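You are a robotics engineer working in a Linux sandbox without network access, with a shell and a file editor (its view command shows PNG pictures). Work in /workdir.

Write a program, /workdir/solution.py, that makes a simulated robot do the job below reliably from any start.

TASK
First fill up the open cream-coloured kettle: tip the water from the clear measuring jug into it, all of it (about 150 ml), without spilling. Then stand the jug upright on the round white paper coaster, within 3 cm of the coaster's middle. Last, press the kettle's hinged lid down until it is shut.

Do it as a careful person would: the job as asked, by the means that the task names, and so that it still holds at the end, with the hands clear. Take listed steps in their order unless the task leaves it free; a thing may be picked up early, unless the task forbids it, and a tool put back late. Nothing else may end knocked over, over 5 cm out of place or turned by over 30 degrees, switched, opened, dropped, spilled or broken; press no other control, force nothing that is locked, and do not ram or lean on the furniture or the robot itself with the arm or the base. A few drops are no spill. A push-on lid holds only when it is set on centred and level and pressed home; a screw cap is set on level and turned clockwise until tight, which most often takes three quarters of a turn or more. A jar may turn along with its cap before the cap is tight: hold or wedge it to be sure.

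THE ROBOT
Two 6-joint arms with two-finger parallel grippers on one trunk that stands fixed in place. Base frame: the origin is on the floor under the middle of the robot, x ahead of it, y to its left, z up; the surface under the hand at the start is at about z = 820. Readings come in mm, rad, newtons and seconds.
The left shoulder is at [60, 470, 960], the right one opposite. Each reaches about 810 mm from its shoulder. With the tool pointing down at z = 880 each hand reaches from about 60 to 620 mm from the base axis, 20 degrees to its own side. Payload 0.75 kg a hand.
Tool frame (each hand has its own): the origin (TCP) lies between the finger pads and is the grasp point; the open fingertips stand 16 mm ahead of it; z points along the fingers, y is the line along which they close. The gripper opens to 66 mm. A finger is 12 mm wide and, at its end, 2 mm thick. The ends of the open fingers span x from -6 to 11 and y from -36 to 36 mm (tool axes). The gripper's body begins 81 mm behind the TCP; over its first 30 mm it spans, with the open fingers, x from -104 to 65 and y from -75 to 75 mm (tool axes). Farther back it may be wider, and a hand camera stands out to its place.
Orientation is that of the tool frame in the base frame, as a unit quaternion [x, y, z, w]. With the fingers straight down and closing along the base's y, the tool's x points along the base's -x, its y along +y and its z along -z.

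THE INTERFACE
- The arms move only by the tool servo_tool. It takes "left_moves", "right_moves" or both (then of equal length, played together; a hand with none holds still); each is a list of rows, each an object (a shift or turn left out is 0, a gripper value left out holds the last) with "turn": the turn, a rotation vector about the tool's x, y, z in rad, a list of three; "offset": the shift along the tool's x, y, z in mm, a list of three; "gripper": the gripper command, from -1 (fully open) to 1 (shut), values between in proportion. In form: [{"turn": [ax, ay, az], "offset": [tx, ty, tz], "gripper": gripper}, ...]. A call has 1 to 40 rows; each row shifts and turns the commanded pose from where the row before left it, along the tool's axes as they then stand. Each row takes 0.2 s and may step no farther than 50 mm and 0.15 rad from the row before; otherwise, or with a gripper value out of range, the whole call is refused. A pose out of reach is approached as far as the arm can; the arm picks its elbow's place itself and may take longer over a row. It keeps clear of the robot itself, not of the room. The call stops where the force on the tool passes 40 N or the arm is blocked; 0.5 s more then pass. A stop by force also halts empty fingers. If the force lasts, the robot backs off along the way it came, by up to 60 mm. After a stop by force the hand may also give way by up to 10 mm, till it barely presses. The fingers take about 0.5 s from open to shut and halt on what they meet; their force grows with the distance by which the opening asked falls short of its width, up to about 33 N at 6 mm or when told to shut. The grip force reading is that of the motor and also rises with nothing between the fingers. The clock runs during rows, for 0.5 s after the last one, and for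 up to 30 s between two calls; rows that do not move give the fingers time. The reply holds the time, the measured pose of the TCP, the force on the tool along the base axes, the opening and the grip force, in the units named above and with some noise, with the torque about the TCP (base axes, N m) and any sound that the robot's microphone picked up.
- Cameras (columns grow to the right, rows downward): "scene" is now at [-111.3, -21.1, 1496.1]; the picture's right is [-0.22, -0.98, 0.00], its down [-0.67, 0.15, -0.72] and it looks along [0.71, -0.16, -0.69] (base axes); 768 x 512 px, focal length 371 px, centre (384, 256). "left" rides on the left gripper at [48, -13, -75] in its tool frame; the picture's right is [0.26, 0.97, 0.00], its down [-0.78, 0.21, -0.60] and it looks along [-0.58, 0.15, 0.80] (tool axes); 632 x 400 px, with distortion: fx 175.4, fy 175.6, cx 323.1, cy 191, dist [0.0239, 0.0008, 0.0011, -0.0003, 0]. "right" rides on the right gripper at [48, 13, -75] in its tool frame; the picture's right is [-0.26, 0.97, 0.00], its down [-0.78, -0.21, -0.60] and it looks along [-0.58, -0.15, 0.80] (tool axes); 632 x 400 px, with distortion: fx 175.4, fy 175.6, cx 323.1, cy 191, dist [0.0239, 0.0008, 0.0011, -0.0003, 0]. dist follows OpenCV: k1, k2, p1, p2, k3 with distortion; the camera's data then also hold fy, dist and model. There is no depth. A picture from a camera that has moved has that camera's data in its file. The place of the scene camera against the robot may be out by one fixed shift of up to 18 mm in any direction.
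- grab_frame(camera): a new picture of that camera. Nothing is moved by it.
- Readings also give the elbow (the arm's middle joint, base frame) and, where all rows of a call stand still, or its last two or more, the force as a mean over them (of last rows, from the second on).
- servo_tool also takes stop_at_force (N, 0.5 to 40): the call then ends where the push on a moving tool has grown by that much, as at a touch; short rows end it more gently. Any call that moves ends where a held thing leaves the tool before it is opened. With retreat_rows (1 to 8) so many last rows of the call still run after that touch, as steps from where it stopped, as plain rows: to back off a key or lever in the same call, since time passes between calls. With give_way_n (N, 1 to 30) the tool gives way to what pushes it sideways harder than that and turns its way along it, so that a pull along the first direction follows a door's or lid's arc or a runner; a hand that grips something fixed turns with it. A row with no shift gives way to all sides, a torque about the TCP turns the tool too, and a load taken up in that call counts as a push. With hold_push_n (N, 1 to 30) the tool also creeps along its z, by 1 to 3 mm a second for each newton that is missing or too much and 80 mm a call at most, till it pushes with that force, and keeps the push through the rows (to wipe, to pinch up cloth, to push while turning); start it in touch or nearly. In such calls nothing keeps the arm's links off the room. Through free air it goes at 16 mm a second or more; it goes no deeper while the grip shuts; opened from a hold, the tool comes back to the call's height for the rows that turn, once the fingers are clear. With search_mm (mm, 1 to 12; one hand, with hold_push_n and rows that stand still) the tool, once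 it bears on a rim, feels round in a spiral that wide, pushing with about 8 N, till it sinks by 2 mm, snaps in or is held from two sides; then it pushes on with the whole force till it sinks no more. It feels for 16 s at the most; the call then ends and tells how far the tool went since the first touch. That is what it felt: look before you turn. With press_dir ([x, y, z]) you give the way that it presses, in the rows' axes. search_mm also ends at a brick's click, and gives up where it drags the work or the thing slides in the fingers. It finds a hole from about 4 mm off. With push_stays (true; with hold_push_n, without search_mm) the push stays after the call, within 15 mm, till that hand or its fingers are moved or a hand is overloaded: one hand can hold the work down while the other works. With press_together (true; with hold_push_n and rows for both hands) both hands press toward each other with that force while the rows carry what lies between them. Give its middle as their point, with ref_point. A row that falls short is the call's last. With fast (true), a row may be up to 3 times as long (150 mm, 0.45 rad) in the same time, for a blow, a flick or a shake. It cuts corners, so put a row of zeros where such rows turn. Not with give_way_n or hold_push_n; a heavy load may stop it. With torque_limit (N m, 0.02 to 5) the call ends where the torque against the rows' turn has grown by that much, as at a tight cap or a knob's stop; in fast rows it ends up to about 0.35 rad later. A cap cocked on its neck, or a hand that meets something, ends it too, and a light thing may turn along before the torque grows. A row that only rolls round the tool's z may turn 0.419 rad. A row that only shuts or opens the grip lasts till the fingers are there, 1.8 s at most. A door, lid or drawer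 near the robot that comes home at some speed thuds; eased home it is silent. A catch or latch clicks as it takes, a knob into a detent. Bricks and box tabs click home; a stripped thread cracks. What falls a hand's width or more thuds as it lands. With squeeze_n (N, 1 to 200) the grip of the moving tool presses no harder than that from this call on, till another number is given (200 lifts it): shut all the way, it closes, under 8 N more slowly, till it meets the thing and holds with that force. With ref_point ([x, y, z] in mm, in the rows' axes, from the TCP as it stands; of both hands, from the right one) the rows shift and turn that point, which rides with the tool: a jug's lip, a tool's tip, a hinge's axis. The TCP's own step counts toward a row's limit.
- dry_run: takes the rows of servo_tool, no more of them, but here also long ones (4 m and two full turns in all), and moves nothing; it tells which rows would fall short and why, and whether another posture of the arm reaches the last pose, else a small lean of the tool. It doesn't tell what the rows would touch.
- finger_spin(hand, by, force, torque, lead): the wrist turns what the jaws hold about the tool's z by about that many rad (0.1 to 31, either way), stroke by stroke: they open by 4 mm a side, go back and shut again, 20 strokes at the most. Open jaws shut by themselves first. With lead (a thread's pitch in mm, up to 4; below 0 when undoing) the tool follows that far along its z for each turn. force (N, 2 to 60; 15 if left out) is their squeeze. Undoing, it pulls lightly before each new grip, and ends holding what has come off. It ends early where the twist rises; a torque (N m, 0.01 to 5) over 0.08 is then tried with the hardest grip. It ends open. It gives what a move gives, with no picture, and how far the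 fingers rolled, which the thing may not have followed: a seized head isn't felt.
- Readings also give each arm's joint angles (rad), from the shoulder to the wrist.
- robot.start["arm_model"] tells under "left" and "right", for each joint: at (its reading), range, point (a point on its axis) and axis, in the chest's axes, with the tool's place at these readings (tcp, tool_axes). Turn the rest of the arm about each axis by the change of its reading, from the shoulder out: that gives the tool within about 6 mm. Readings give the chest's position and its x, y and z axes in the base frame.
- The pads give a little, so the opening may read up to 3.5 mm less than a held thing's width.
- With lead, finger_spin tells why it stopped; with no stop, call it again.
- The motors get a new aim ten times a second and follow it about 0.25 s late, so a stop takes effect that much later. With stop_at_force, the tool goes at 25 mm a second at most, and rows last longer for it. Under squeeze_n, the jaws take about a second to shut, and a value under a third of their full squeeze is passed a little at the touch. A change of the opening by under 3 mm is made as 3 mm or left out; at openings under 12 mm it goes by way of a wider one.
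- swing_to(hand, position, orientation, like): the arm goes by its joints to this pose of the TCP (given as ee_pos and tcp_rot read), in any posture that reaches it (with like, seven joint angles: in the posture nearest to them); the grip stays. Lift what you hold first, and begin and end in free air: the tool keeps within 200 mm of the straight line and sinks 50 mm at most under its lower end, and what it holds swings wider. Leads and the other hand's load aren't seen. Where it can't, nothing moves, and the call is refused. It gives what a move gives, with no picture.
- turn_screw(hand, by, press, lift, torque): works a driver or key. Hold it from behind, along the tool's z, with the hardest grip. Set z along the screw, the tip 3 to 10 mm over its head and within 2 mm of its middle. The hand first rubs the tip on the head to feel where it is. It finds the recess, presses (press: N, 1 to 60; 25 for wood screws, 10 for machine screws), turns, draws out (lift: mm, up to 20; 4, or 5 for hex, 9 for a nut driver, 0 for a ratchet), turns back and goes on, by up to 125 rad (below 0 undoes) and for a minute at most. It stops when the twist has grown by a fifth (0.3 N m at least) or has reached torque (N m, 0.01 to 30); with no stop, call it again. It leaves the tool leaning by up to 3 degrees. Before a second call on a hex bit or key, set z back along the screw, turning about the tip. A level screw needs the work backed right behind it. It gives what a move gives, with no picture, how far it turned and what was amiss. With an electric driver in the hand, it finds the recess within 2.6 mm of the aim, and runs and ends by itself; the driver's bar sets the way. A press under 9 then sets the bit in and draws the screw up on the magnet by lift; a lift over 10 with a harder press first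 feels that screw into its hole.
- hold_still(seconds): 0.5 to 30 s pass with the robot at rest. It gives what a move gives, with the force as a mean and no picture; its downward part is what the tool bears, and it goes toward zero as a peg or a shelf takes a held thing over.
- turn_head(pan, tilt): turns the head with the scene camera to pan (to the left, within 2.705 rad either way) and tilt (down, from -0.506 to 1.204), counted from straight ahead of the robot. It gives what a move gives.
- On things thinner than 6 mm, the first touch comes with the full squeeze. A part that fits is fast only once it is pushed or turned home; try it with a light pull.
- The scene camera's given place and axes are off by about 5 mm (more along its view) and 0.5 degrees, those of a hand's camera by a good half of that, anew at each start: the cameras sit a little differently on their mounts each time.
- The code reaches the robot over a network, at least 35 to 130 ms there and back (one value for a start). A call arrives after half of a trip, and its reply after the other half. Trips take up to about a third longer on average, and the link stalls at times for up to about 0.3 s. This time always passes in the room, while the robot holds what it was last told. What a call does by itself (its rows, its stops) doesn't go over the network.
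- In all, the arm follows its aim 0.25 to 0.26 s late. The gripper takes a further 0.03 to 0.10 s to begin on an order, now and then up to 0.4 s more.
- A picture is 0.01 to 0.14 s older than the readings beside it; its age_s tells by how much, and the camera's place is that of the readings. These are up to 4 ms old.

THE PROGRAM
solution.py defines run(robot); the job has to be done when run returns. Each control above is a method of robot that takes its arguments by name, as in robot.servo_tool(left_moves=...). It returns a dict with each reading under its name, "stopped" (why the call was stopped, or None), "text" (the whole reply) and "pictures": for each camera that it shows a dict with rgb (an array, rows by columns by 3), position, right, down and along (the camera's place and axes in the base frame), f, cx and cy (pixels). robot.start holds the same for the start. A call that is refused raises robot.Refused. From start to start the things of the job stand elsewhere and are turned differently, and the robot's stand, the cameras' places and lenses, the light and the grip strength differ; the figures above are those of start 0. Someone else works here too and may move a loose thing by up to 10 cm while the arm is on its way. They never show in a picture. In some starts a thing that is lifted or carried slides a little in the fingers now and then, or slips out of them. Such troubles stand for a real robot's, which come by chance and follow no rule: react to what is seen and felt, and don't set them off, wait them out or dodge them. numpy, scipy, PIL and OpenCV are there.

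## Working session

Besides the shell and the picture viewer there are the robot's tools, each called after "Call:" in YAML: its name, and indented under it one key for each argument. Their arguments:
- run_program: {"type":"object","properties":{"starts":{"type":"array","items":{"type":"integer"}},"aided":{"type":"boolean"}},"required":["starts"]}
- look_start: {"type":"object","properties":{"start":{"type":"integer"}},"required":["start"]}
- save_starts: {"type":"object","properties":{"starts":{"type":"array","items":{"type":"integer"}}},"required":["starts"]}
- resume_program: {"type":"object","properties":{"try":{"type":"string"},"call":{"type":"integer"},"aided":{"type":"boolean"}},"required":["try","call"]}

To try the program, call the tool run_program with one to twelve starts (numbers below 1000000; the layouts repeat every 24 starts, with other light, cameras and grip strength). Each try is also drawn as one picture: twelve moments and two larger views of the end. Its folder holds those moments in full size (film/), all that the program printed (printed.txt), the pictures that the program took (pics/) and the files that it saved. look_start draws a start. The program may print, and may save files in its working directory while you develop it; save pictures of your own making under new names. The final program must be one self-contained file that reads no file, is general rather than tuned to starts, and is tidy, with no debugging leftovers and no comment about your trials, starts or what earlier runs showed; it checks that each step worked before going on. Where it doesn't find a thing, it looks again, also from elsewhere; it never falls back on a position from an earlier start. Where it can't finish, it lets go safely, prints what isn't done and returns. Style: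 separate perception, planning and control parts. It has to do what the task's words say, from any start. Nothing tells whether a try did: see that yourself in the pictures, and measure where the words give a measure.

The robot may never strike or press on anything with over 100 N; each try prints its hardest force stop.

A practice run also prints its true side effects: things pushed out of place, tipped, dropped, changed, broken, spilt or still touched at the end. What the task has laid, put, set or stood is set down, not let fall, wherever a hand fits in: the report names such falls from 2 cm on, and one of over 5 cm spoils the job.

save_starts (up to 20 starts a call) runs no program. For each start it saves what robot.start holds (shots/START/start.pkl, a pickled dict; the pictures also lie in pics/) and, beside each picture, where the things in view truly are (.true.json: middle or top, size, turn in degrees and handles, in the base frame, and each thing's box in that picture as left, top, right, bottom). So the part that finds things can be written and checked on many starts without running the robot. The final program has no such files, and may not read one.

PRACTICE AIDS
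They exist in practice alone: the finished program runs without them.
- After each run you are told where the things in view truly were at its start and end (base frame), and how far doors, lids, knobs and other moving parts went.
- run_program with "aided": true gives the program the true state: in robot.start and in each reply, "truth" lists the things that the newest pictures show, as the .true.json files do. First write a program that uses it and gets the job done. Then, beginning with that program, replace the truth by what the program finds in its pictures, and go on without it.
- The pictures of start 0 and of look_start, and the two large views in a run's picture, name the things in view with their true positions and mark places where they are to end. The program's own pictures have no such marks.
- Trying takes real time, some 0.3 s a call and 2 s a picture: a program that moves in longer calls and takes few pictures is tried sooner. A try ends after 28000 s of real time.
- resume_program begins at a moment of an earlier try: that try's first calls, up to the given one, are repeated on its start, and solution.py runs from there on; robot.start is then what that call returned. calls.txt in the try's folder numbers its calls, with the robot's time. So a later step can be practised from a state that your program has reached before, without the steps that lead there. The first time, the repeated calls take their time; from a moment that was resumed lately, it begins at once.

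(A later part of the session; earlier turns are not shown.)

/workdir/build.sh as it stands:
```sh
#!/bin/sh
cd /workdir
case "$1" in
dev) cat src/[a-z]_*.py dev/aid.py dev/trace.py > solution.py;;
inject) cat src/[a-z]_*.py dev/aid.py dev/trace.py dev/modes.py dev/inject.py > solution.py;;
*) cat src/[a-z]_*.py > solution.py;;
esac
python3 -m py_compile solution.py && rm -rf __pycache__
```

```bash
cd /workdir && ./build.sh && cmp solution.py /tmp/sol_before.py && echo restored; cat dev/trace.py dev/aid.py; cat dev/ld.py; ls dev; cat src/b_shapes.py | head -120
```

```text
restored


# ---- development tracing (not part of the final program)
_run=run; _S={}
import builtins
def print(*a):
    if 'out' not in _S: _S['out']=open('trace.txt','w')
    builtins.print(*a,file=_S['out'],flush=True)
    if not str(a[0]).startswith((' ','[')): builtins.print(*a)
_vi=View.__init__
def _vinit(self,picture):
    _vi(self,picture)
    self.src=next(((i,c) for i in range(len(_S['spy'].log)-1,-1,-1) for c,p in (_S['spy'].log[i][3].get('pictures') or {}).items() if p is picture),None)
View.__init__=_vinit
def _pv(v): return (v.src,v.pose.copy(),np.packbits(v.clear))
def _d6(v): return rr(np.asarray(v)*[1,1,1,57.3,57.3,57.3],1)
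def _wrap(cls,name,before=None,after=None):
    f=getattr(cls,name)
    def g(self,*a,**k):
        if before: before(self,*a,**k)
        r=f(self,*a,**k)
        if after: after(self,r,*a,**k)
        return r
    setattr(cls,name,g)
def _n(): return len(_S['spy'].log)-1
def _pose(P): return None if P is None else rr(np.r_[place(P)[:2],heading(P)/DEG])
for _m in ('fetch_jug','fill_kettle','stand_jug_on_coaster','shut_lid','reach_for_jug','take','put','touch_down','steer_in','post_observer','press_lid','clear_hands','give_up','look_for_coaster','pour','put_aside','carry','travel','withdraw'):
    def _b(self,*a,_m=_m,**k):
        ex=''
        if _m!='travel': _S['spy'].tag=_m
        if _m=='take': ex=a[0]+' g%s'%[i for i,g in enumerate(HANDLE_GRIPS+RIM_GRIPS) if g is a[1]]
        if _m=='put': ex=_pose(a[0])
        if _m=='pour': ex=(rr(wrap(a[0].azimuth-heading(self.world.kettle))/DEG),rr(a[0].lip),rr(a[0].margin))
        if _m=='travel':
            if self.rig.miss(a[0],a[1])<25: return
            ex=(a[0],rr(place(a[1])),rr(a[1][:3,2],2))
        print(f'[{_n()} t{self.rig.state["clock"]}] {_m}',ex)
    if hasattr(Job,_m): _wrap(Job,_m,_b)
def _af(self,r,hand,path,*a,**k):
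    goal=np.reshape(path,(-1,4,4))[-1]
    print(f'      {_n()} follow {hand} err',_d6(gap_between(goal,self.tool(hand))),'lag',rr(self.lag(hand)[:3]),'F',rr(self.state[hand+'_contact_force']),'w',self.width(hand))
_wrap(Rig,'follow',None,_af)
def _ap(self,r,hand,aims,*a,**k):
    if len(aims)<=4 and _S['spy'].tag in('touch_down','press_lid','withdraw','steer_in','take'): print(f'      {_n()} play {hand} z {place(self.tool(hand))[2]:.1f} lag',rr(self.lag(hand)[:3]),'F',rr(self.state[hand+'_contact_force']),'w',self.width(hand))
_wrap(Rig,'play',None,_ap)
_locate=locate
def locate(views,looks,pose,pivot,doubt,solids=(),landmarks=()):
    _S['depth']=_S.get('depth',0)+1; f=_locate(views,looks,pose,pivot,doubt,solids,landmarks); _S['depth']-=1
    if _S['depth']: return f
    p=inverse(pose)@shift(pivot)
    w=_S['job'].world
    _S.setdefault('fits',[]).append(dict(n=_n(),tag=_S['spy'].tag,views=[_pv(v) for v in views],what='jug' if looks is JUG_LOOKS else 'kettle',pose=pose,pivot=pivot,doubt=doubt,solids=len(solids),kettle=w.kettle,opening=w.opening,found=f.pose,q=f.quality))
    print(f'      {_n()} locate {"jug" if looks is JUG_LOOKS else "kettle"} x{len(views)} q{f.quality:.2f}',_d6(gap_between(pose@p,f.pose@p)))
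    return f
_lr=lid_raised
def lid_raised(v,k):
    q=_lr(v,k); print('      lid_raised %.2f'%q); return q
def _truth(self,*a,**k):
    spy=_S['spy']; j=spy.truth('measuring jug')
    if j is None or self.holder is None: return
    Jb=self.held_jug(); Jt=true_jug(j,Jb); Kt=true_kettle(spy.truth('kettle')); K=self.world.kettle
    if spy.tag in('pour','carry','travel','post_observer') and lean(Jb)>0.5:
        lb,lt=(apply(inverse(k)@J,JUG_LIP[None])[0] for k,J in((K,Jb),(Kt,Jt)))
        print('        TRUE lip',rr(lt),'believed',rr(lb),'tip',rr(lean(Jt)/DEG),rr(lean(Jb)/DEG))
    else: print('        TRUE jug-belief',_d6(gap_between(Jb,Jt)),'z',rr(place(Jt)[2]-820,1),'tilt',rr(lean(Jt)/DEG))
_wrap(Job,'watch_held_jug',None,_truth)
def _cg(self,r):
    print('        grip',_d6(untwist(self.grip.pose)*[1,1,1,0,0,0])[:3],'w',self.rig.width(self.holder)); _truth(self)
_wrap(Job,'check_grip',None,_cg)
def _up(self,r,*a,**k):
    spy=_S['spy']; out=''
    if spy.truth('kettle'):
        c=spy.truth('right coaster'); out=('TRUE',_pose(true_kettle(spy.truth('kettle'))),_pose(true_jug(spy.truth('measuring jug'))),c and rr(c['top'][:2]))
    print(f'    {_n()} world K',_pose(self.kettle),'J',_pose(self.jug),'C',_pose(self.coaster),'CHANGED' if r else '',*out)
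def _bu(self,view,held_jug=None,*a,**k):
    _S.setdefault('fits',[]).append(dict(n=_n(),tag=_S['spy'].tag,what='world',views=[_pv(view)],held=held_jug,state={k:v for k,v in self.__dict__.items() if k!='failed_moves'}))
_wrap(World,'update',_bu,_up)
_wrap(Job,'__init__',lambda self,*a:_S.update(job=self))
def run(robot):
    _S['spy']=spy=Spy(robot)
    try: _run(spy)
    finally:
        spy.save(); pickle.dump(_S.get('fits'),open('fits.pkl','wb'))
import pickle
class Spy:
    """Records every call, for offline work."""
    def __init__(s,robot):
        s.r=robot; s.start=robot.start; s.Refused=robot.Refused; s.log=[('start','',{},robot.start)]; s.tag=''
    def __getattr__(s,n):
        def f(**k):
            d=getattr(s.r,n)(**k); s.log.append((n,s.tag,k,d))
            if 'clock' in d:
                extra=[l for l in d['text'].split('\n') if not l.startswith(('left_','right_','chest','head','clock','left joints','right joints'))]
                if extra or d['stopped']: print('     NOTE',len(s.log)-1,d['stopped'],extra)
            return d
        return f
    def truth(s,name,fresh=False):
        for n,t,k,d in s.log[::-1]:
            for x in (d.get('truth') or []):
                if x['name']==name: return x
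            if fresh and d.get('truth'): return None
    def save(s): pickle.dump(s.log,open('log.pkl','wb'))
def true_kettle(k): return standing(*k['centre'][:2],k['yaw']*DEG+np.pi,820)@shift([31.5,0,0])
def true_jug(j,guess=None):
    c,h=np.array(j['centre']),np.array(j['handles'][0])
    if guess is None: return standing(c[0],c[1],j['yaw']*DEG+np.pi,c[2]-72.5)@shift([11.5,0,0])
    from scipy.optimize import least_squares
    def P(v): return nudged(guess,np.r_[0,0,0,v])
    def f(v):
        R=P(v)[:3,:3]
        yaw=np.arctan2(-R[1,0],-R[0,0])
        return np.r_[R@[-80,0,7.5]-(h-c),(np.arccos(R[2,2])/DEG-j['tilt'])*1.5,wrap(yaw-j['yaw']*DEG)/DEG*np.hypot(R[0,0],R[1,0])*1.5,v*3]
    J=P(least_squares(f,np.zeros(3)).x); J[:3,3]=c-J[:3,:3]@[-11.5,0,72.5]; return J
def rr(v,n=0): return np.round(np.asarray(v,float),n).tolist()

def lean(pose):
    return np.arccos(np.clip(pose[..., 2, 2], -1, 1))


import sys,glob,time;sys.path.insert(0,'/workdir/dev')
exec(''.join(open(f).read() for f in sorted(glob.glob('/workdir/src/[a-c]_*.py'))))
try: exec(''.join(open(f).read() for f in sorted(glob.glob('/workdir/src/[d-y]_*.py'))))
except Exception as e: print('LATER PARTS',repr(e))
exec(open('/workdir/dev/aid.py').read())
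import vis,pickle,json
def layout(s):
    T={}
    for k in (s%24,s%24+24):
        if k<40: T.update(vis.load(k)[1])
    J=true_jug(T['measuring jug']);K=true_kettle(T['kettle'])
    c=T.get('right coaster',{}).get('top',[600,250,820])
    return J,K,np.array(c),T
def draw(view,pic,items,R=None,Z=3,label=''):
    im=(255*(pic['rgb'][:,:,::-1]/255.)**0.75).astype(np.uint8)
    pts=[np.transpose(view.pixels(m.points,p)) for m,p in items]
    if R:
        c=np.concatenate(pts);c=np.round((c.min(0)+c.max(0))/2)-R
        im=cv2.warpAffine(im,np.array([[Z,0,-c[0]*Z],[0,Z,-c[1]*Z]],float),(int(2*R*Z),int(2*R*Z)),flags=cv2.INTER_CUBIC)
    else:
        c=np.zeros(2);im=cv2.warpAffine(im,np.array([[Z,0,0],[0,Z,0]],float),(int(im.shape[1]*Z),int(im.shape[0]*Z)),flags=cv2.INTER_CUBIC)
    for P in pts:
        for u in np.clip((P-c)*Z,-9999,9999): cv2.circle(im,(int(u[0]*8),int(u[1]*8)),8,(0,0,255),-1,cv2.LINE_AA,3)
    cv2.putText(im,label,(4,16),0,0.5,(0,255,255),1)
    return im
def frames(run):
    """(index, tag, camera, picture, truth dict, latest readings)"""
    L=pickle.load(open(glob.glob(f'/workdir/runs/{run}*/log.pkl')[0],'rb'));T={}
    for i,(n,t,k,d) in enumerate(L):
        if 'left_ee_pos' in d: st=d
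        T=dict(T);T.update({x['name']:x for x in d.get('truth') or []})
        for c,p in (d.get('pictures') or {}).items(): yield i,t,c,p,T,st
def tool_of(st,h):
    T=shift(st[h+'_ee_pos']);T[:3,:3]=Rotation.from_quat(st[h+'_tcp_rot']).as_matrix();return T
aid.py
b1.py
b2.py
bench.py
c1.py
c2.py
crop.py
d321.py
e1.py
e2.py
e3.py
e4.py
e5.py
e6.py
e7.py
feas.py
fitv.py
geo.py
handfits.pkl
inject.py
j1.pkl
j1.py
j2.py
j3.py
j323.py
j4.py
jug.png
jug.txt
jug2.png
k1.py
k10.py
k11.py
k12.py
k2.py
k3.py
k4.py
k5.py
k5_0.txt
k5_1.txt
k6.py
k7.py
k8.py
k9.py
kettle.png
kettle.txt
kettle14.png
kettle17.png
kettle2.png
kin.py
l1.py
l2.py
lagj.py
ld.py
lidsp.py
m1.png
m1.py
m2.png
m2.py
m3.png
m4.png
mc.py
modes.py
mont.py
o0.txt
o1.txt
o2.txt
p1.py
p2.py
p3.py
p4.py
p5.py
p6.py
p7.py
q1.py
q2.py
q3.py
q4.py
q5.py
r1.py
r2.py
r3.py
r321.py
r4.py
refs0.pkl
refs1.pkl
replay.py
s1.py
s2.pkl
s2.py
s3.py
s4.py
s5.py
s6.py
s7.py
s8.py
s9.py
show.py
spans.py
st.py
summ.py
t1.py
t2.py
t3.py
t4.py
trace.py
v1.py
vis.py
wd.py
xlib.py


# ======================================================================================
# Shapes of the things
# ======================================================================================

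COUNTER = 820.0

# A tapered wall, drawn out to a spout that points along x; spout_width is an angle.
Wall = namedtuple("Wall", "foot top height spout spout_width spout_start")
# A bar bent through corners (x, z); its section is an ellipse with these half axes.
Bar = namedtuple("Bar", "corners bend thick wide")

# Jug: origin in the middle of its foot, x toward the spout.
JUG = Wall(49.0, 59.5, 145.0, 14.5, 0.35, 99.0)
JUG_HANDLE = Bar(((-58.0, 132.5), (-93.0, 129.0), (-93.0, 26.0)), 16.0, 5.2, 9.0)
JUG_LIP = np.array([JUG.top + JUG.spout, 0.0, JUG.height])
JUG_MIDDLE = shift([-5.0, 0.0, 0.0])       # with its handle
HANDLE_X = JUG_HANDLE.corners[1][0]

# Kettle: origin in the middle of its foot, x toward the spout.
KETTLE = Wall(80.5, 59.5, 197.0, 19.5, 0.27, 140.0)
KETTLE_HANDLE = Bar(((-60.0, 182.5), (-122.0, 182.5), (-130.0, 51.0), (-68.0, 36.0)), 28.0, 10.6, 10.8)
KETTLE_MOUTH, BAND_HEIGHT, BAND_RADIUS = 56.0, 16.5, 76.0
HINGE = np.array([-61.5, 0.0, 199.0])
LID_OPEN, LID_LENGTH, LID_RADIUS, LID_THICK, KNOB = 82 * DEG, 101.0, 56.5, 5.0, 74.0

COASTER_RADIUS = 48.0
MUG = Wall(38.0, 39.0, 95.0, 0.0, 1.0, 0.0)

# Cuts through a finger: the tool's z, and the spans in x and outward from its gripping face.
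FINGER_SECTIONS = ((17, (-6, 8), (0, 2)), (-35, (-22, 20), (2, 22)), (-52, (-28, 27), (3, 25)), (-70, (-20, 18), (4, 26)))


def wall_points(wall, angle, z):
    rise = np.clip((z - wall.spout_start) / (wall.height - wall.spout_start), 0, 1)
    radius = (wall.foot + (wall.top - wall.foot) * z / wall.height
              + wall.spout * rise ** 2 * np.exp(-(wrap(angle) / wall.spout_width) ** 2))
    return vec(radius * np.cos(angle), radius * np.sin(angle), z)


def bar_points(bar):
    """Rings of points round a bar, whose far end is rounded."""
    corners = np.insert(np.array(bar.corners), 1, 0, axis=1)
    t = np.linspace(0, 1, 7)[:, None]
    line = [corners[:1]]
    for before, corner, after in zip(corners, corners[1:], corners[2:]):
        line.append(corner + bar.bend * ((1 - t) ** 2 * unit(before - corner) + t ** 2 * unit(after - corner)))
    line = np.concatenate(line + [corners[-1:]])
    length = np.r_[0, np.cumsum(norm(np.diff(line, axis=0)))]
    to_end = np.r_[np.linspace(length[-1], 8, int(length[-1] / 4.5)), 4, 1.5, 0.2]
    line = np.stack([np.interp(length[-1] - to_end, length, c) for c in line.T], -1)
    across = np.cross(unit(np.gradient(line, axis=0)), [0, 1, 0])[:, None]
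    angle = np.arange(20)[:, None] * np.pi / 10
    section = bar.thick * np.cos(angle) * across + bar.wide * np.sin(angle) * np.array([0, 1, 0])
    return line[:, None] + np.sqrt(1 - np.maximum(1 - to_end / 8, 0) ** 2)[:, None, None] * section


def lid_frame(opening):
    """The lid in the kettle's frame: origin on the hinge, x toward its free edge, z out of its top."""
    return shift(HINGE) @ turn(1, -opening)


def from_segment(points, a, b):
    a, b = np.asarray(a, float), np.asarray(b, float)
    along = np.clip((points - a) @ (b - a) / ((b - a) @ (b - a)), 0, 1)
    return norm(points - a - along[..., None] * (b - a))


def from_prism(across, along):
    """Distance from a solid, given the signed distances from its side and from its ends."""
    return np.hypot(np.maximum(across, 0), np.maximum(along, 0)) + np.minimum(np.maximum(across, along), 0)


def from_wall(points, wall):
    z = points[..., 2]
    radius = wall.foot + (wall.top - wall.foot) * np.clip(z / wall.height, 0, 1)
    return from_prism(np.hypot(points[..., 0], points[..., 1]) - radius, z - wall.height)


def from_bar(points, bar):
    corners = np.insert(np.array(bar.corners), 1, 0, axis=1)
    return np.minimum.reduce([from_segment(points, a, b) for a, b in zip(corners, corners[1:])]) - bar.wide


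def from_lid(points, opening=LID_OPEN):
    p = apply(inverse(lid_frame(opening)), points)
    outline = np.maximum(np.hypot(p[..., 0] + HINGE[0], p[..., 1]) - LID_RADIUS, p[..., 0] - LID_LENGTH)
    return np.minimum(from_prism(outline, np.abs(p[..., 2] - 2) - LID_THICK), norm(p - [KNOB, 0, 18]) - 13)


def from_kettle_body(points):
    spout = from_segment(points, (52, 0, 184), (70, 0, 187)) - 9
    switch = from_segment(points, (-40, 68, 22), (-60, 104, 22)) - 16
    return np.minimum.reduce([from_wall(points, KETTLE), from_bar(points, KETTLE_HANDLE), spout, switch])


def from_jug(points):
    spout = from_segment(points, (50, 0, 120), (66, 0, 138)) - 10
    return np.minimum.reduce([from_wall(points, JUG), from_bar(points, JUG_HANDLE), spout])
```

```bash
cd /workdir && cat dev/wd.py; cat dev/replay.py; cd dev && OMP_NUM_THREADS=1 timeout 300 python3 wd.py 2>&1 | tail -70
```

```text
from ld import *
# true depth of the handle in the fingers against the opening, from aided runs
for f in sorted(glob.glob('../runs/01[578]*/log.pkl')+glob.glob('../runs/02*/log.pkl')):
    L=pickle.load(open(f,'rb')); out=[]; last=None
    for i,(n,t,k,d) in enumerate(L):
        for h in HANDS:
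            if h+'_moves' in k and t=='steer_in' and k[h+'_moves'][0].get('gripper')==1:
                out.append((i,d[h+'_grip_width']))
    print(f[8:-8],' '.join(('|' if j and o[0]-out[j-1][0]>3 else '')+str(o[1]) for j,o in enumerate(out)),end=';  ')
L=pickle.load(open(f,'rb')); print([k for k in L[2][3] if 'joint' in k], L[0][3].keys())
"""Replay an untraced try from its pictures."""
from ld import *
from PIL import Image
import os,re
run_=sys.argv[1]; ref=sys.argv[2]
def pic(f):
    d=json.load(open(f)); d['rgb']=np.array(Image.open(f[:-4]+'png').convert('RGB')); return d
files=[f for f in sorted(glob.glob(f'../runs/{run_}/pics/*.json')) if not os.path.basename(f).startswith('000')]
calls=[l.split()[3] for l in open(f'../runs/{run_}/calls.txt') if l.strip()]
st=pickle.load(open(f'../runs/{ref}/log.pkl','rb'))[0][3]
mount={h:inverse(tool_of(st,h))@View(st['pictures'][h]).pose for h in HANDS}
class Fake:
    class Refused(Exception): pass
    def __init__(s): s.start=st; s.st={k:v for k,v in st.items() if k not in('pictures','truth')}; s.n=0; s.p=0
    def step(s,name):
        if calls[s.n]!=name: print('DIVERGED at',s.n+1,name,calls[s.n]); raise SystemExit
        s.n+=1
    def grab_frame(s,camera):
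        s.step('grab_frame'); f=files[s.p]; s.p+=1; assert camera in f,(camera,f); return {'pictures':{camera:pic(f)}}
    def hold_still(s,**k): s.step('hold_still'); return dict(s.st)
    def servo_tool(s,**k):
        s.step('servo_tool'); h='left' if 'left_moves' in k else 'right'
        T=tool_of(s.st,h); A=A0=job.rig.aim[h]
        for r in k[h+'_moves']:
            A=A@twist(np.r_[r['offset'],r['turn']])
            if 'gripper' in r: s.st[h+'_grip_width']=max(7,33*(1-r['gripper']))
        T=nudged(A,-gap_between(T,A0))
        i=0
        while calls[s.n+i]=='grab_frame':
            if h in files[s.p+i]: T=View(pic(files[s.p+i])).pose@inverse(mount[h]); break
            i+=1
        s.st[h+'_ee_pos']=place(T).tolist(); s.st[h+'_tcp_rot']=Rotation.from_matrix(T[:3,:3]).as_quat().tolist(); s.st['text']=''; s.st['stopped']=None
        return dict(s.st)
_cg=Job.check_grip
def cg(self):
    a=self.grip.pose; _cg(self); f=lambda P:np.round(untwist(inverse(HANDLE_GRIPS[0].pose)@P)*[1,1,1,57.3,57.3,57.3],1); print(fk.n,f(a),f(self.grip.pose))
Job.check_grip=cg
fk=Fake(); job=Job(fk)
print(job.accomplish(job.fill_kettle), fk.n)
job.check_grip(); job.survey()
J=job.held_jug(); g=job.grip; sp=job.space('left'); T=J@g.pose; w=job.world
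print('err',job.rig.error['left'],'grip',untwist(inverse(HANDLE_GRIPS[0].pose)@g.pose))
print('room',sp.room(T,g.pose),'joint',joint_room('left',T),'free',sp.room(T),np.array(jug_angles(J))/DEG, 'coaster',w.coaster, 'mugs',w.mugs,'K',place(w.kettle))
print(plan_onto_coaster(sp,g,J) is None, plan_hand_over(sp,g,J) is None)
pickle.dump((w.__dict__ | {'failed_moves':[]},g.pose,J,job.rig.tool('right')),open('/tmp/s321.pkl','wb'))
015_start101 5.2;  015_start102 5.9 |9.2 9.5 9.2;  015_start103 5.5 |5.8;  015_start104 4.6 5.3 |5.7;  015_start105 4.2 6.2;  015_start106 5.7 |5.1;  015_start12 4.3 5.1 |6.2 |8.6;  015_start14 2.9 |6.1;  015_start18 2.5 |5.6;  015_start19 5.8 |6.7 |5.2 |8.1;  015_start21 8.1 |5.0 5.6;  015_start22 5.9;  017_start178541 4.8 5.3;  017_start247180 5.1 |6.1;  017_start392186 5.4;  017_start402261 8.3 |4.8 5.5;  017_start46080 5.9 |7.8;  017_start564406 4.5 5.4 |4.5 5.1;  017_start585246 5.9 |8.9 8.6;  017_start732841 8.1 |5.6;  017_start738247 5.4 |5.1;  017_start82035 5.1;  017_start834167 4.9 5.7 |4.2 5.5;  017_start980228 4.3 4.6 5.6;  018_start2400 5.3 |5.4 |5.6 |5.4 |5.8 |6.3;  018_start2401 8.0 |4.9 5.5;  018_start2402 5.5;  018_start2403 5.2;  018_start2404 4.8 5.5 |8.5;  018_start2407 5.5 |5.5;  018_start2409 5.4;  018_start2415 6.3 |5.9;  018_start2416 5.9 |5.0 5.6;  018_start2417 4.0 4.3 5.8;  018_start2420 4.8 5.4 |0.0 |5.4;  018_start2423 6.2 |5.7;  020_start2400 5.4 |5.4 |7.0;  020_start2402 5.5;  020_start2408 4.5 5.0 5.9 |5.0 5.3;  020_start2410 6.4 |5.4;  020_start2411 6.8 |5.6 |5.1 |7.8;  020_start2416 6.6 |5.9;  020_start2418 2.7 |5.0 6.3 |5.7 |5.0 6.1;  020_start2420 4.8 6.1 |4.8 7.8;  022_start321 5.7;  022_start323 5.2 |7.0;  023_start321 6.0;  023_start323 6.0;  025_start325 5.9 |4.5 5.1 5.9 |6.0;  ['left_joint angles', 'right_joint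 angles', "left joints allow a turn about the tool's z of"] dict_keys(['stopped', 'text', 'clock', 'left_ee_pos', 'left_tcp_rot', 'left_contact_force', 'left_torque', 'left_grip_width', 'left_finger_force', 'left_joint angles', 'left_elbow', 'right_ee_pos', 'right_tcp_rot', 'right_contact_force', 'right_torque', 'right_grip_width', 'right_finger_force', 'right_joint angles', 'right_elbow', 'chest position', 'chest axes', 'head pan, tilt', 'truth', 'pictures', 'arm_model'])
```

```bash
cd /workdir && ls runs | awk -F_ '{print $1}' | uniq -c | tr '\n' ' '; echo; ls runs/*/trace.txt | wc -l; grep -l "left the tool" runs/*/printed.txt runs/*/trace.txt 2>/dev/null
```

```text
      1 003       1 004       1 005       1 006       4 007       1 008       1 009       2 010       8 011       8 012      10 013       1 014      12 015      12 016      12 017      12 018       6 019       8 020      12 021       2 022       2 023      12 024       1 025       1 026       1 027      12 028       1 029      12 030       1 031       1 032       1 033       1 034       1 035       1 036 
93
runs/007_start4/printed.txt
runs/008_start4/printed.txt
runs/013_start22/printed.txt
runs/014_start22/printed.txt
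runs/030_start350/printed.txt
runs/013_start22/trace.txt
```

```bash
cd /workdir && for r in 007_start4 008_start4 013_start22 014_start22; do echo "== $r"; grep -n "left the tool" runs/$r/printed.txt | head -3; done; echo; grep -n -B22 -A8 "left the tool" runs/013_start22/trace.txt | cut -c1-200 | head -70
```

```text
== 007_start4
35:     NOTE 45 stopped in row 10 (right hand): the held thing left the tool; the commanded pose is now the measured one ['heard: thud, thud', 'stopped in row 10 (right hand): the held thing left the tool; the commanded pose is now the measured one']
== 008_start4
4:     NOTE 12 stopped in row 2 (right hand): the held thing left the tool; the commanded pose is now the measured one ['heard: thud, thud', 'stopped in row 2 (right hand): the held thing left the tool; the commanded pose is now the measured one']
== 013_start22
3:Trouble: stopped in row 7 (left hand): the held thing left the tool; the commanded pose is now the measured one
== 014_start22
22:stopped in row 7 (left hand): the held thing left the tool; the commanded pose is now the m

83-      30 locate jug x1 q0.46 [9.7, 27.4, 3.9, 6.3, 4.6, 1.6]
84-      30 locate jug x1 q0.24 [-1.2, -1.9, 3.7, 2.9, 2.2, 1.2]
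85-      30 locate jug x1 q0.28 [5.2, -1.6, 2.5, 4.4, 2.5, 1.1]
86-[30 t96.0] travel ('right', [301.0, -470.0, 1158.0], [-0.01, -0.0, -1.0])
87-      31 follow right err [-2.8, -0.3, 1.0, -0.2, -0.7, -0.3] lag [2.0, 0.0, -0.0] F [-9.0, 2.0, -13.0] w 66.0
88-[31 t105.3] travel ('left', [167.0, 82.0, 939.0], [0.95, -0.25, -0.21])
89-      32 follow left err [2.8, 0.1, 0.3, -0.0, -0.2, 0.1] lag [-3.0, -0.0, 1.0] F [1.0, -1.0, 6.0] w 30.0
90-    33 world K [401.0, -159.0, -106.0] J [282.0, 148.0, 75.0] C [490.0, 196.0, 0.0]  TRUE [396.0, -145.0, -108.0] [279.0, 157.0, 93.0] [482.0, 206.0]
91-      34 locate jug x1 q0.53 [-9.7, 14.0, 5.8, 2.0, 1.2, 3.4]
92-      34 locate jug x1 q0.53 [-9.7, 14.0, 5.8, 2.0, 1.2, 3.4]
93-[34 t110.2] take left g[1]
94-[34 t110.2] steer_in 
95-      35 follow left err [-1.2, 2.6, -3.5, 0.9, -0.6, -0.1] lag [-2.0, -3.0, 14.0] F [-1.0, 1.0, -9.0] w 30.0
96-      36 locate jug x1 q0.49 [1.1, 1.1, -0.6, 0.2, -0.0, 0.2]
97-      37 follow left err [-0.1, 1.0, 0.2, 0.0, 0.1, 0.2] lag [-1.0, -4.0, 2.0] F [-0.0, 11.0, 5.0] w 30.0
98-      38 locate jug x1 q0.51 [1.6, 0.4, -1.0, -0.1, 0.5, -0.1]
99-      39 follow left err [-0.4, -0.7, 0.4, 0.2, -0.4, 0.2] lag [-1.0, -3.0, 1.0] F [-2.0, 12.0, 6.0] w 30.0
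100-      40 locate jug x1 q0.34 [1.7, 1.0, -1.9, -0.0, 0.3, 0.5]
101-      41 play left z 918.8 lag [-2.0, -1.0, 2.0] F [-0.0, -1.0, 2.0] w 8.2
102-      42 locate jug x1 q0.40 [1.2, -4.4, -2.8, -2.1, 0.8, 1.3]
103-        grip [-92.6, -4.9, 101.7] w 8.2
104-        TRUE jug-belief [3.3, 4.8, 8.6, 4.9, 0.8, 16.3] z 2.1 tilt 3.0
105:     NOTE 43 stopped in row 7 (left hand): the held thing left the tool; the commanded pose is now the measured one ['stopped in row 7 (left hand): the held thing left the tool; the commanded pose
106:Trouble: stopped in row 7 (left hand): the held thing left the tool; the commanded pose is now the measured one
107-[43 t123.5] clear_hands 
108-[43 t123.5] withdraw 
109-      44 play left z 954.3 lag [0.0, 0.0, 0.0] F [0.0, 2.0, 0.0] w 30.0
110-      45 follow left err [1.1, -1.3, 3.7, -1.2, -0.1, -0.1] lag [-1.0, 2.0, 7.0] F [0.0, -13.0, -8.0] w 30.0
111-[45 t127.6] travel ('left', [300.0, 470.0, 1158.0], [-0.01, 0.0, -1.0])
112-      46 follow left err [2.2, 2.2, -4.6, -1.0, 0.5, -0.1] lag [-6.0, -2.0, 9.0] F [3.0, -1.0, -6.0] w 66.0
113-[46 t133.2] fill_kettle 
114-    47 world K [395.0, -149.0, -106.0] J [316.0, 120.0, 67.0] C [484.0, 207.0, 0.0] CHANGED TRUE [396.0, -145.0, -108.0] [316.0, 121.0, 67.0] [482.0, 206.0]
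```

```bash
cd /workdir && grep -n " take " runs/015_start102/trace.txt; awk '/ take /{c++} c==2' runs/015_start102/trace.txt | head -50 | cut -c1-200; echo; awk '/ take /{c++} c==2' runs/017_start585246/trace.txt | head -40 | cut -c1-200
```

```text
10:[4 t7.4] take left g[2]
155:[78 t146.3] take left g[3]
[78 t146.3] take left g[3]
[78 t146.3] steer_in 
      79 follow left err [1.8, 2.0, 1.8, -0.1, -0.3, 0.3] lag [-2.0, 0.0, -3.0] F [2.0, 2.0, 5.0] w 29.7
      80 locate jug x1 q0.40 [-0.6, 1.2, 2.9, -0.2, -0.5, 0.0]
      81 follow left err [-0.5, 0.8, 0.1, 0.1, 0.0, 0.3] lag [-2.0, -0.0, -3.0] F [2.0, 1.0, 5.0] w 29.7
      82 locate jug x1 q0.40 [0.0, -0.7, 0.1, -0.2, -0.3, 0.0]
      83 follow left err [-1.1, 1.4, -1.2, 0.0, -0.0, -0.3] lag [-1.0, -2.0, -2.0] F [-6.0, 3.0, 6.0] w 29.7
      84 locate jug x1 q0.42 [1.1, 0.0, -1.1, 0.4, -1.3, 0.2]
      85 play left z 909.2 lag [-1.0, -1.0, -2.0] F [-6.0, 3.0, 6.0] w 9.2
      86 play left z 908.9 lag [-1.0, -1.0, -2.0] F [-0.0, 2.0, 6.0] w 30.2
      87 play left z 908.9 lag [-2.0, -3.0, -4.0] F [-6.0, 3.0, 7.0] w 30.2
      87 follow left err [0.7, 2.0, 2.9, -0.3, -0.2, 0.3] lag [-2.0, -3.0, -4.0] F [-6.0, 3.0, 7.0] w 30.2
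      88 play left z 908.7 lag [-2.0, -2.0, -4.0] F [-2.0, 4.0, 7.0] w 9.5
      89 play left z 908.4 lag [-3.0, -2.0, -4.0] F [-3.0, 3.0, 7.0] w 30.5
      90 play left z 908.1 lag [-3.0, -3.0, -6.0] F [3.0, 3.0, 9.0] w 30.5
      90 follow left err [0.8, 1.6, 2.6, 0.1, -0.6, 0.1] lag [-3.0, -3.0, -6.0] F [3.0, 3.0, 9.0] w 30.5
      91 play left z 908.1 lag [-3.0, -3.0, -6.0] F [-7.0, 2.0, 7.0] w 9.2
      92 locate jug x1 q0.33 [2.3, -4.9, -0.3, -2.3, -0.1, 0.3]
        grip [-94.2, -5.4, 88.6] w 9.2
        TRUE jug-belief [-19.6, -18.3, 1.5, 2.4, 0.0, 3.4] z 0.5 tilt 0.0
      93 follow left err [-4.5, -2.6, -5.5, 0.0, 1.7, 0.5] lag [2.0, -0.0, 22.0] F [-0.0, -0.0, -11.0] w 9.2
      94 locate jug x1 q0.38 [3.1, -4.2, -1.5, -1.5, 1.9, 1.5]
        grip [-96.5, -0.8, 90.2] w 9.2
        TRUE jug-belief [-20.8, -15.9, 5.1, 3.4, -0.3, 1.2] z 31.0 tilt 3.0
[94 t176.2] put [605.0, 337.0, 10.0]
[94 t176.2] carry 
      95 follow left err [-0.3, 1.5, -3.2, 0.6, 0.4, -0.2] lag [0.0, -1.0, 14.0] F [6.0, -0.0, -5.0] w 9.2
      96 locate jug x1 q0.37 [-0.2, -1.8, -2.6, 0.1, 0.2, 1.0]
        grip [-96.0, 1.0, 92.8] w 9.2
        TRUE jug-belief [-16.1, -19.6, 1.3, -0.9, -1.7, 1.8] z 49.7 tilt 1.0
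    97 world K [360.0, -45.0, 134.0] J None C [605.0, 337.0, 0.0]  TRUE [352.0, -56.0, 133.0] [586.0, 320.0, 13.0] [594.0, 316.0]
      97 locate jug x1 q0.47 [-1.6, 1.9, 0.8, 1.0, 0.9, 1.9]
        TRUE jug-belief [-13.3, -22.7, 0.4, -1.9, -2.7, -0.1] z 49.7 tilt 1.0
      98 follow left err [0.3, -2.9, 2.3, -0.3, -0.3, 0.1] lag [0.0, 1.0, 1.0] F [-0.0, -0.0, 3.0] w 9.2
      99 locate jug x1 q0.43 [-0.7, 0.3, 0.6, 0.1, 0.1, 0.0]
        TRUE jug-belief [-13.6, -19.7, -0.5, -0.3, -1.7, -0.1] z 34.9 tilt 2.0
      100 follow left err [-0.2, -0.0, 2.0, -0.2, -0.0, -0.1] lag [0.0, 1.0, -1.0] F [1.0, -1.0, 4.0] w 9.2
[100 t185.0] touch_down 
      101 follow left err [0.1, 0.4, -0.2, 0.3, -0.0, 0.0] lag [0.0, 1.0, -1.0] F [3.0, 0.0, 4.0] w 9.2
      102 play left z 915.3 lag [0.0, 1.0, -4.0] F [2.0, -0.0, 8.0] w 9.2
      103 play left z 914.2 lag [-1.0, 2.0, -9.0] F [-4.0, 2.0, 13.0] w 9.2
[103 t188.9] withdraw 
      104 play left z 907.4 lag [-1.0, 1.0, -2.0] F [-3.0, 1.0, 5.0] w 30.2
      105 follow left err [-3.1, -0.1, -2.1, -0.1, 0.4, 0.2] lag [3.0, 1.0, 15.0] F [1.0, -2.0, -10.0] w 30.2
[105 t192.9] travel ('left', [300.0, 471.0, 1159.0], [-0.01, 0.0, -1.0])
      106 follow left err [0.4, -2.3, 0.7, -0.1, -1.0, -0.5] lag [-2.0, 2.0, 1.0] F [4.0, 1.0, 3.0] w 66.1
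[106 t197.4] stand_jug_on_coaster 
    107 world K [360.0, -45.0, 134.0] J [618.0, 337.0, 10.0] C [605.0, 337.0, 0.0]  TRUE [352.0, -56.0, 133.0] [600.0, 318.0, 11.0] [594.0, 316.0]
[107 t197.4] look_for_coaster 
Done: see that the jug is still on the coaster

[77 t146.5] take left g[3]
[77 t146.5] steer_in 
      78 follow left err [3.4, 2.2, 4.1, 0.1, -1.3, 0.2] lag [-0.0, -3.0, 11.0] F [17.0, 4.0, -2.0] w 29.7
      79 locate jug x1 q0.38 [-0.5, -2.0, 2.4, 0.4, -0.6, -0.1]
      80 follow left err [-0.4, -0.1, 3.4, 0.2, -0.4, 0.5] lag [0.0, -3.0, -2.0] F [-1.0, 0.0, 3.0] w 29.7
      81 locate jug x1 q0.39 [0.5, -0.5, 1.2, -0.1, -0.4, 0.0]
      82 follow left err [1.5, 1.3, 4.4, 0.1, -0.3, -0.0] lag [-1.0, -4.0, -5.0] F [2.0, 0.0, 6.0] w 29.7
      83 locate jug x1 q0.35 [1.0, 2.0, 1.0, 0.4, -0.5, -0.2]
      84 play left z 911.9 lag [-1.0, -3.0, -4.0] F [0.0, 2.0, 6.0] w 8.9
      85 play left z 911.4 lag [-1.0, -3.0, -3.0] F [1.0, 1.0, 5.0] w 29.7
      86 play left z 910.8 lag [-1.0, -3.0, -4.0] F [-1.0, 3.0, 5.0] w 29.7
      86 follow left err [0.1, 0.7, 2.1, 0.2, -0.2, -0.1] lag [-1.0, -3.0, -4.0] F [-1.0, 3.0, 5.0] w 29.7
      87 play left z 909.6 lag [-1.0, -3.0, -3.0] F [-8.0, 0.0, 4.0] w 8.6
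      88 locate jug x1 q0.31 [0.2, -2.6, -0.6, -1.5, 0.0, 0.7]
        grip [-92.9, -8.9, 90.3] w 8.6
        TRUE jug-belief [0.9, -21.5, 1.5, 1.4, -0.1, 1.7] z 0.5 tilt 0.0
      89 follow left err [-2.3, -0.8, -3.6, 0.3, 0.6, 0.1] lag [2.0, -3.0, 20.0] F [0.0, 0.0, -11.0] w 8.6
      90 locate jug x1 q0.32 [1.3, -1.9, -2.9, -0.7, 2.6, 0.4]
        grip [-94.3, -7.0, 93.2] w 8.6
        TRUE jug-belief [1.0, -22.3, 5.7, -0.1, -0.8, 1.3] z 33.1 tilt 3.0
[90 t171.2] put [586.0, 341.0, 0.0]
[90 t171.2] carry 
      91 follow left err [0.5, 2.4, -3.7, 0.7, 0.4, 0.1] lag [-1.0, -2.0, 14.0] F [14.0, 1.0, -4.0] w 8.1
      92 locate jug x1 q0.29 [1.3, 2.5, -4.5, 1.0, 1.3, 1.8]
        grip [-95.8, -9.3, 97.7] w 8.1
        TRUE jug-belief [0.7, -13.2, 6.7, 7.1, 0.3, -2.2] z 51.0 tilt 9.0
    93 world K [341.0, -40.0, 134.0] J None C [586.0, 341.0, 0.0]  TRUE [352.0, -56.0, 133.0] [588.0, 327.0, 0.0] [594.0, 316.0]
      93 locate jug x1 q0.47 [-1.5, -0.2, 5.7, 5.8, 0.0, -1.5]
        TRUE jug-belief [2.0, -20.4, 0.4, 1.3, 0.3, -0.7] z 51.0 tilt 9.0
      94 follow left err [0.1, -1.6, 4.6, 0.1, -0.2, -0.1] lag [-1.0, -1.0, -1.0] F [2.0, -2.0, 4.0] w 8.1
      95 locate jug x1 q0.50 [0.2, 2.3, 2.6, 0.9, 0.1, -0.0]
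        TRUE jug-belief [4.7, -18.9, -1.0, 1.0, -0.3, 0.0] z 38.6 tilt 2.0
      96 follow left err [-2.1, -0.1, -1.7, -0.2, 0.2, 0.0] lag [1.0, -1.0, 0.0] F [-8.0, -0.0, 2.0] w 7.8
[96 t180.1] touch_down 
      97 follow left err [1.8, 0.1, 2.0, 0.0, -0.1, -0.3] lag [-0.0, -1.0, -2.0] F [2.0, 0.0, 4.0] w 7.8
      98 play left z 922.5 lag [-1.0, -0.0, -4.0] F [3.0, 0.0, 6.0] w 7.8
      99 play left z 919.9 lag [-2.0, 0.0, -7.0] F [2.0, 1.0, 8.0] w 7.6
[99 t183.8] withdraw 
      100 play left z 917.0 lag [-3.0, -0.0, -4.0] F [1.0, 2.0, 6.0] w 29.7
      101 follow left err [-3.1, -0.5, -3.5, 0.0, 0.7, -0.1] lag [1.0, 0.0, 16.0] F [1.0, -1.0, -9.0] w 29.7
```

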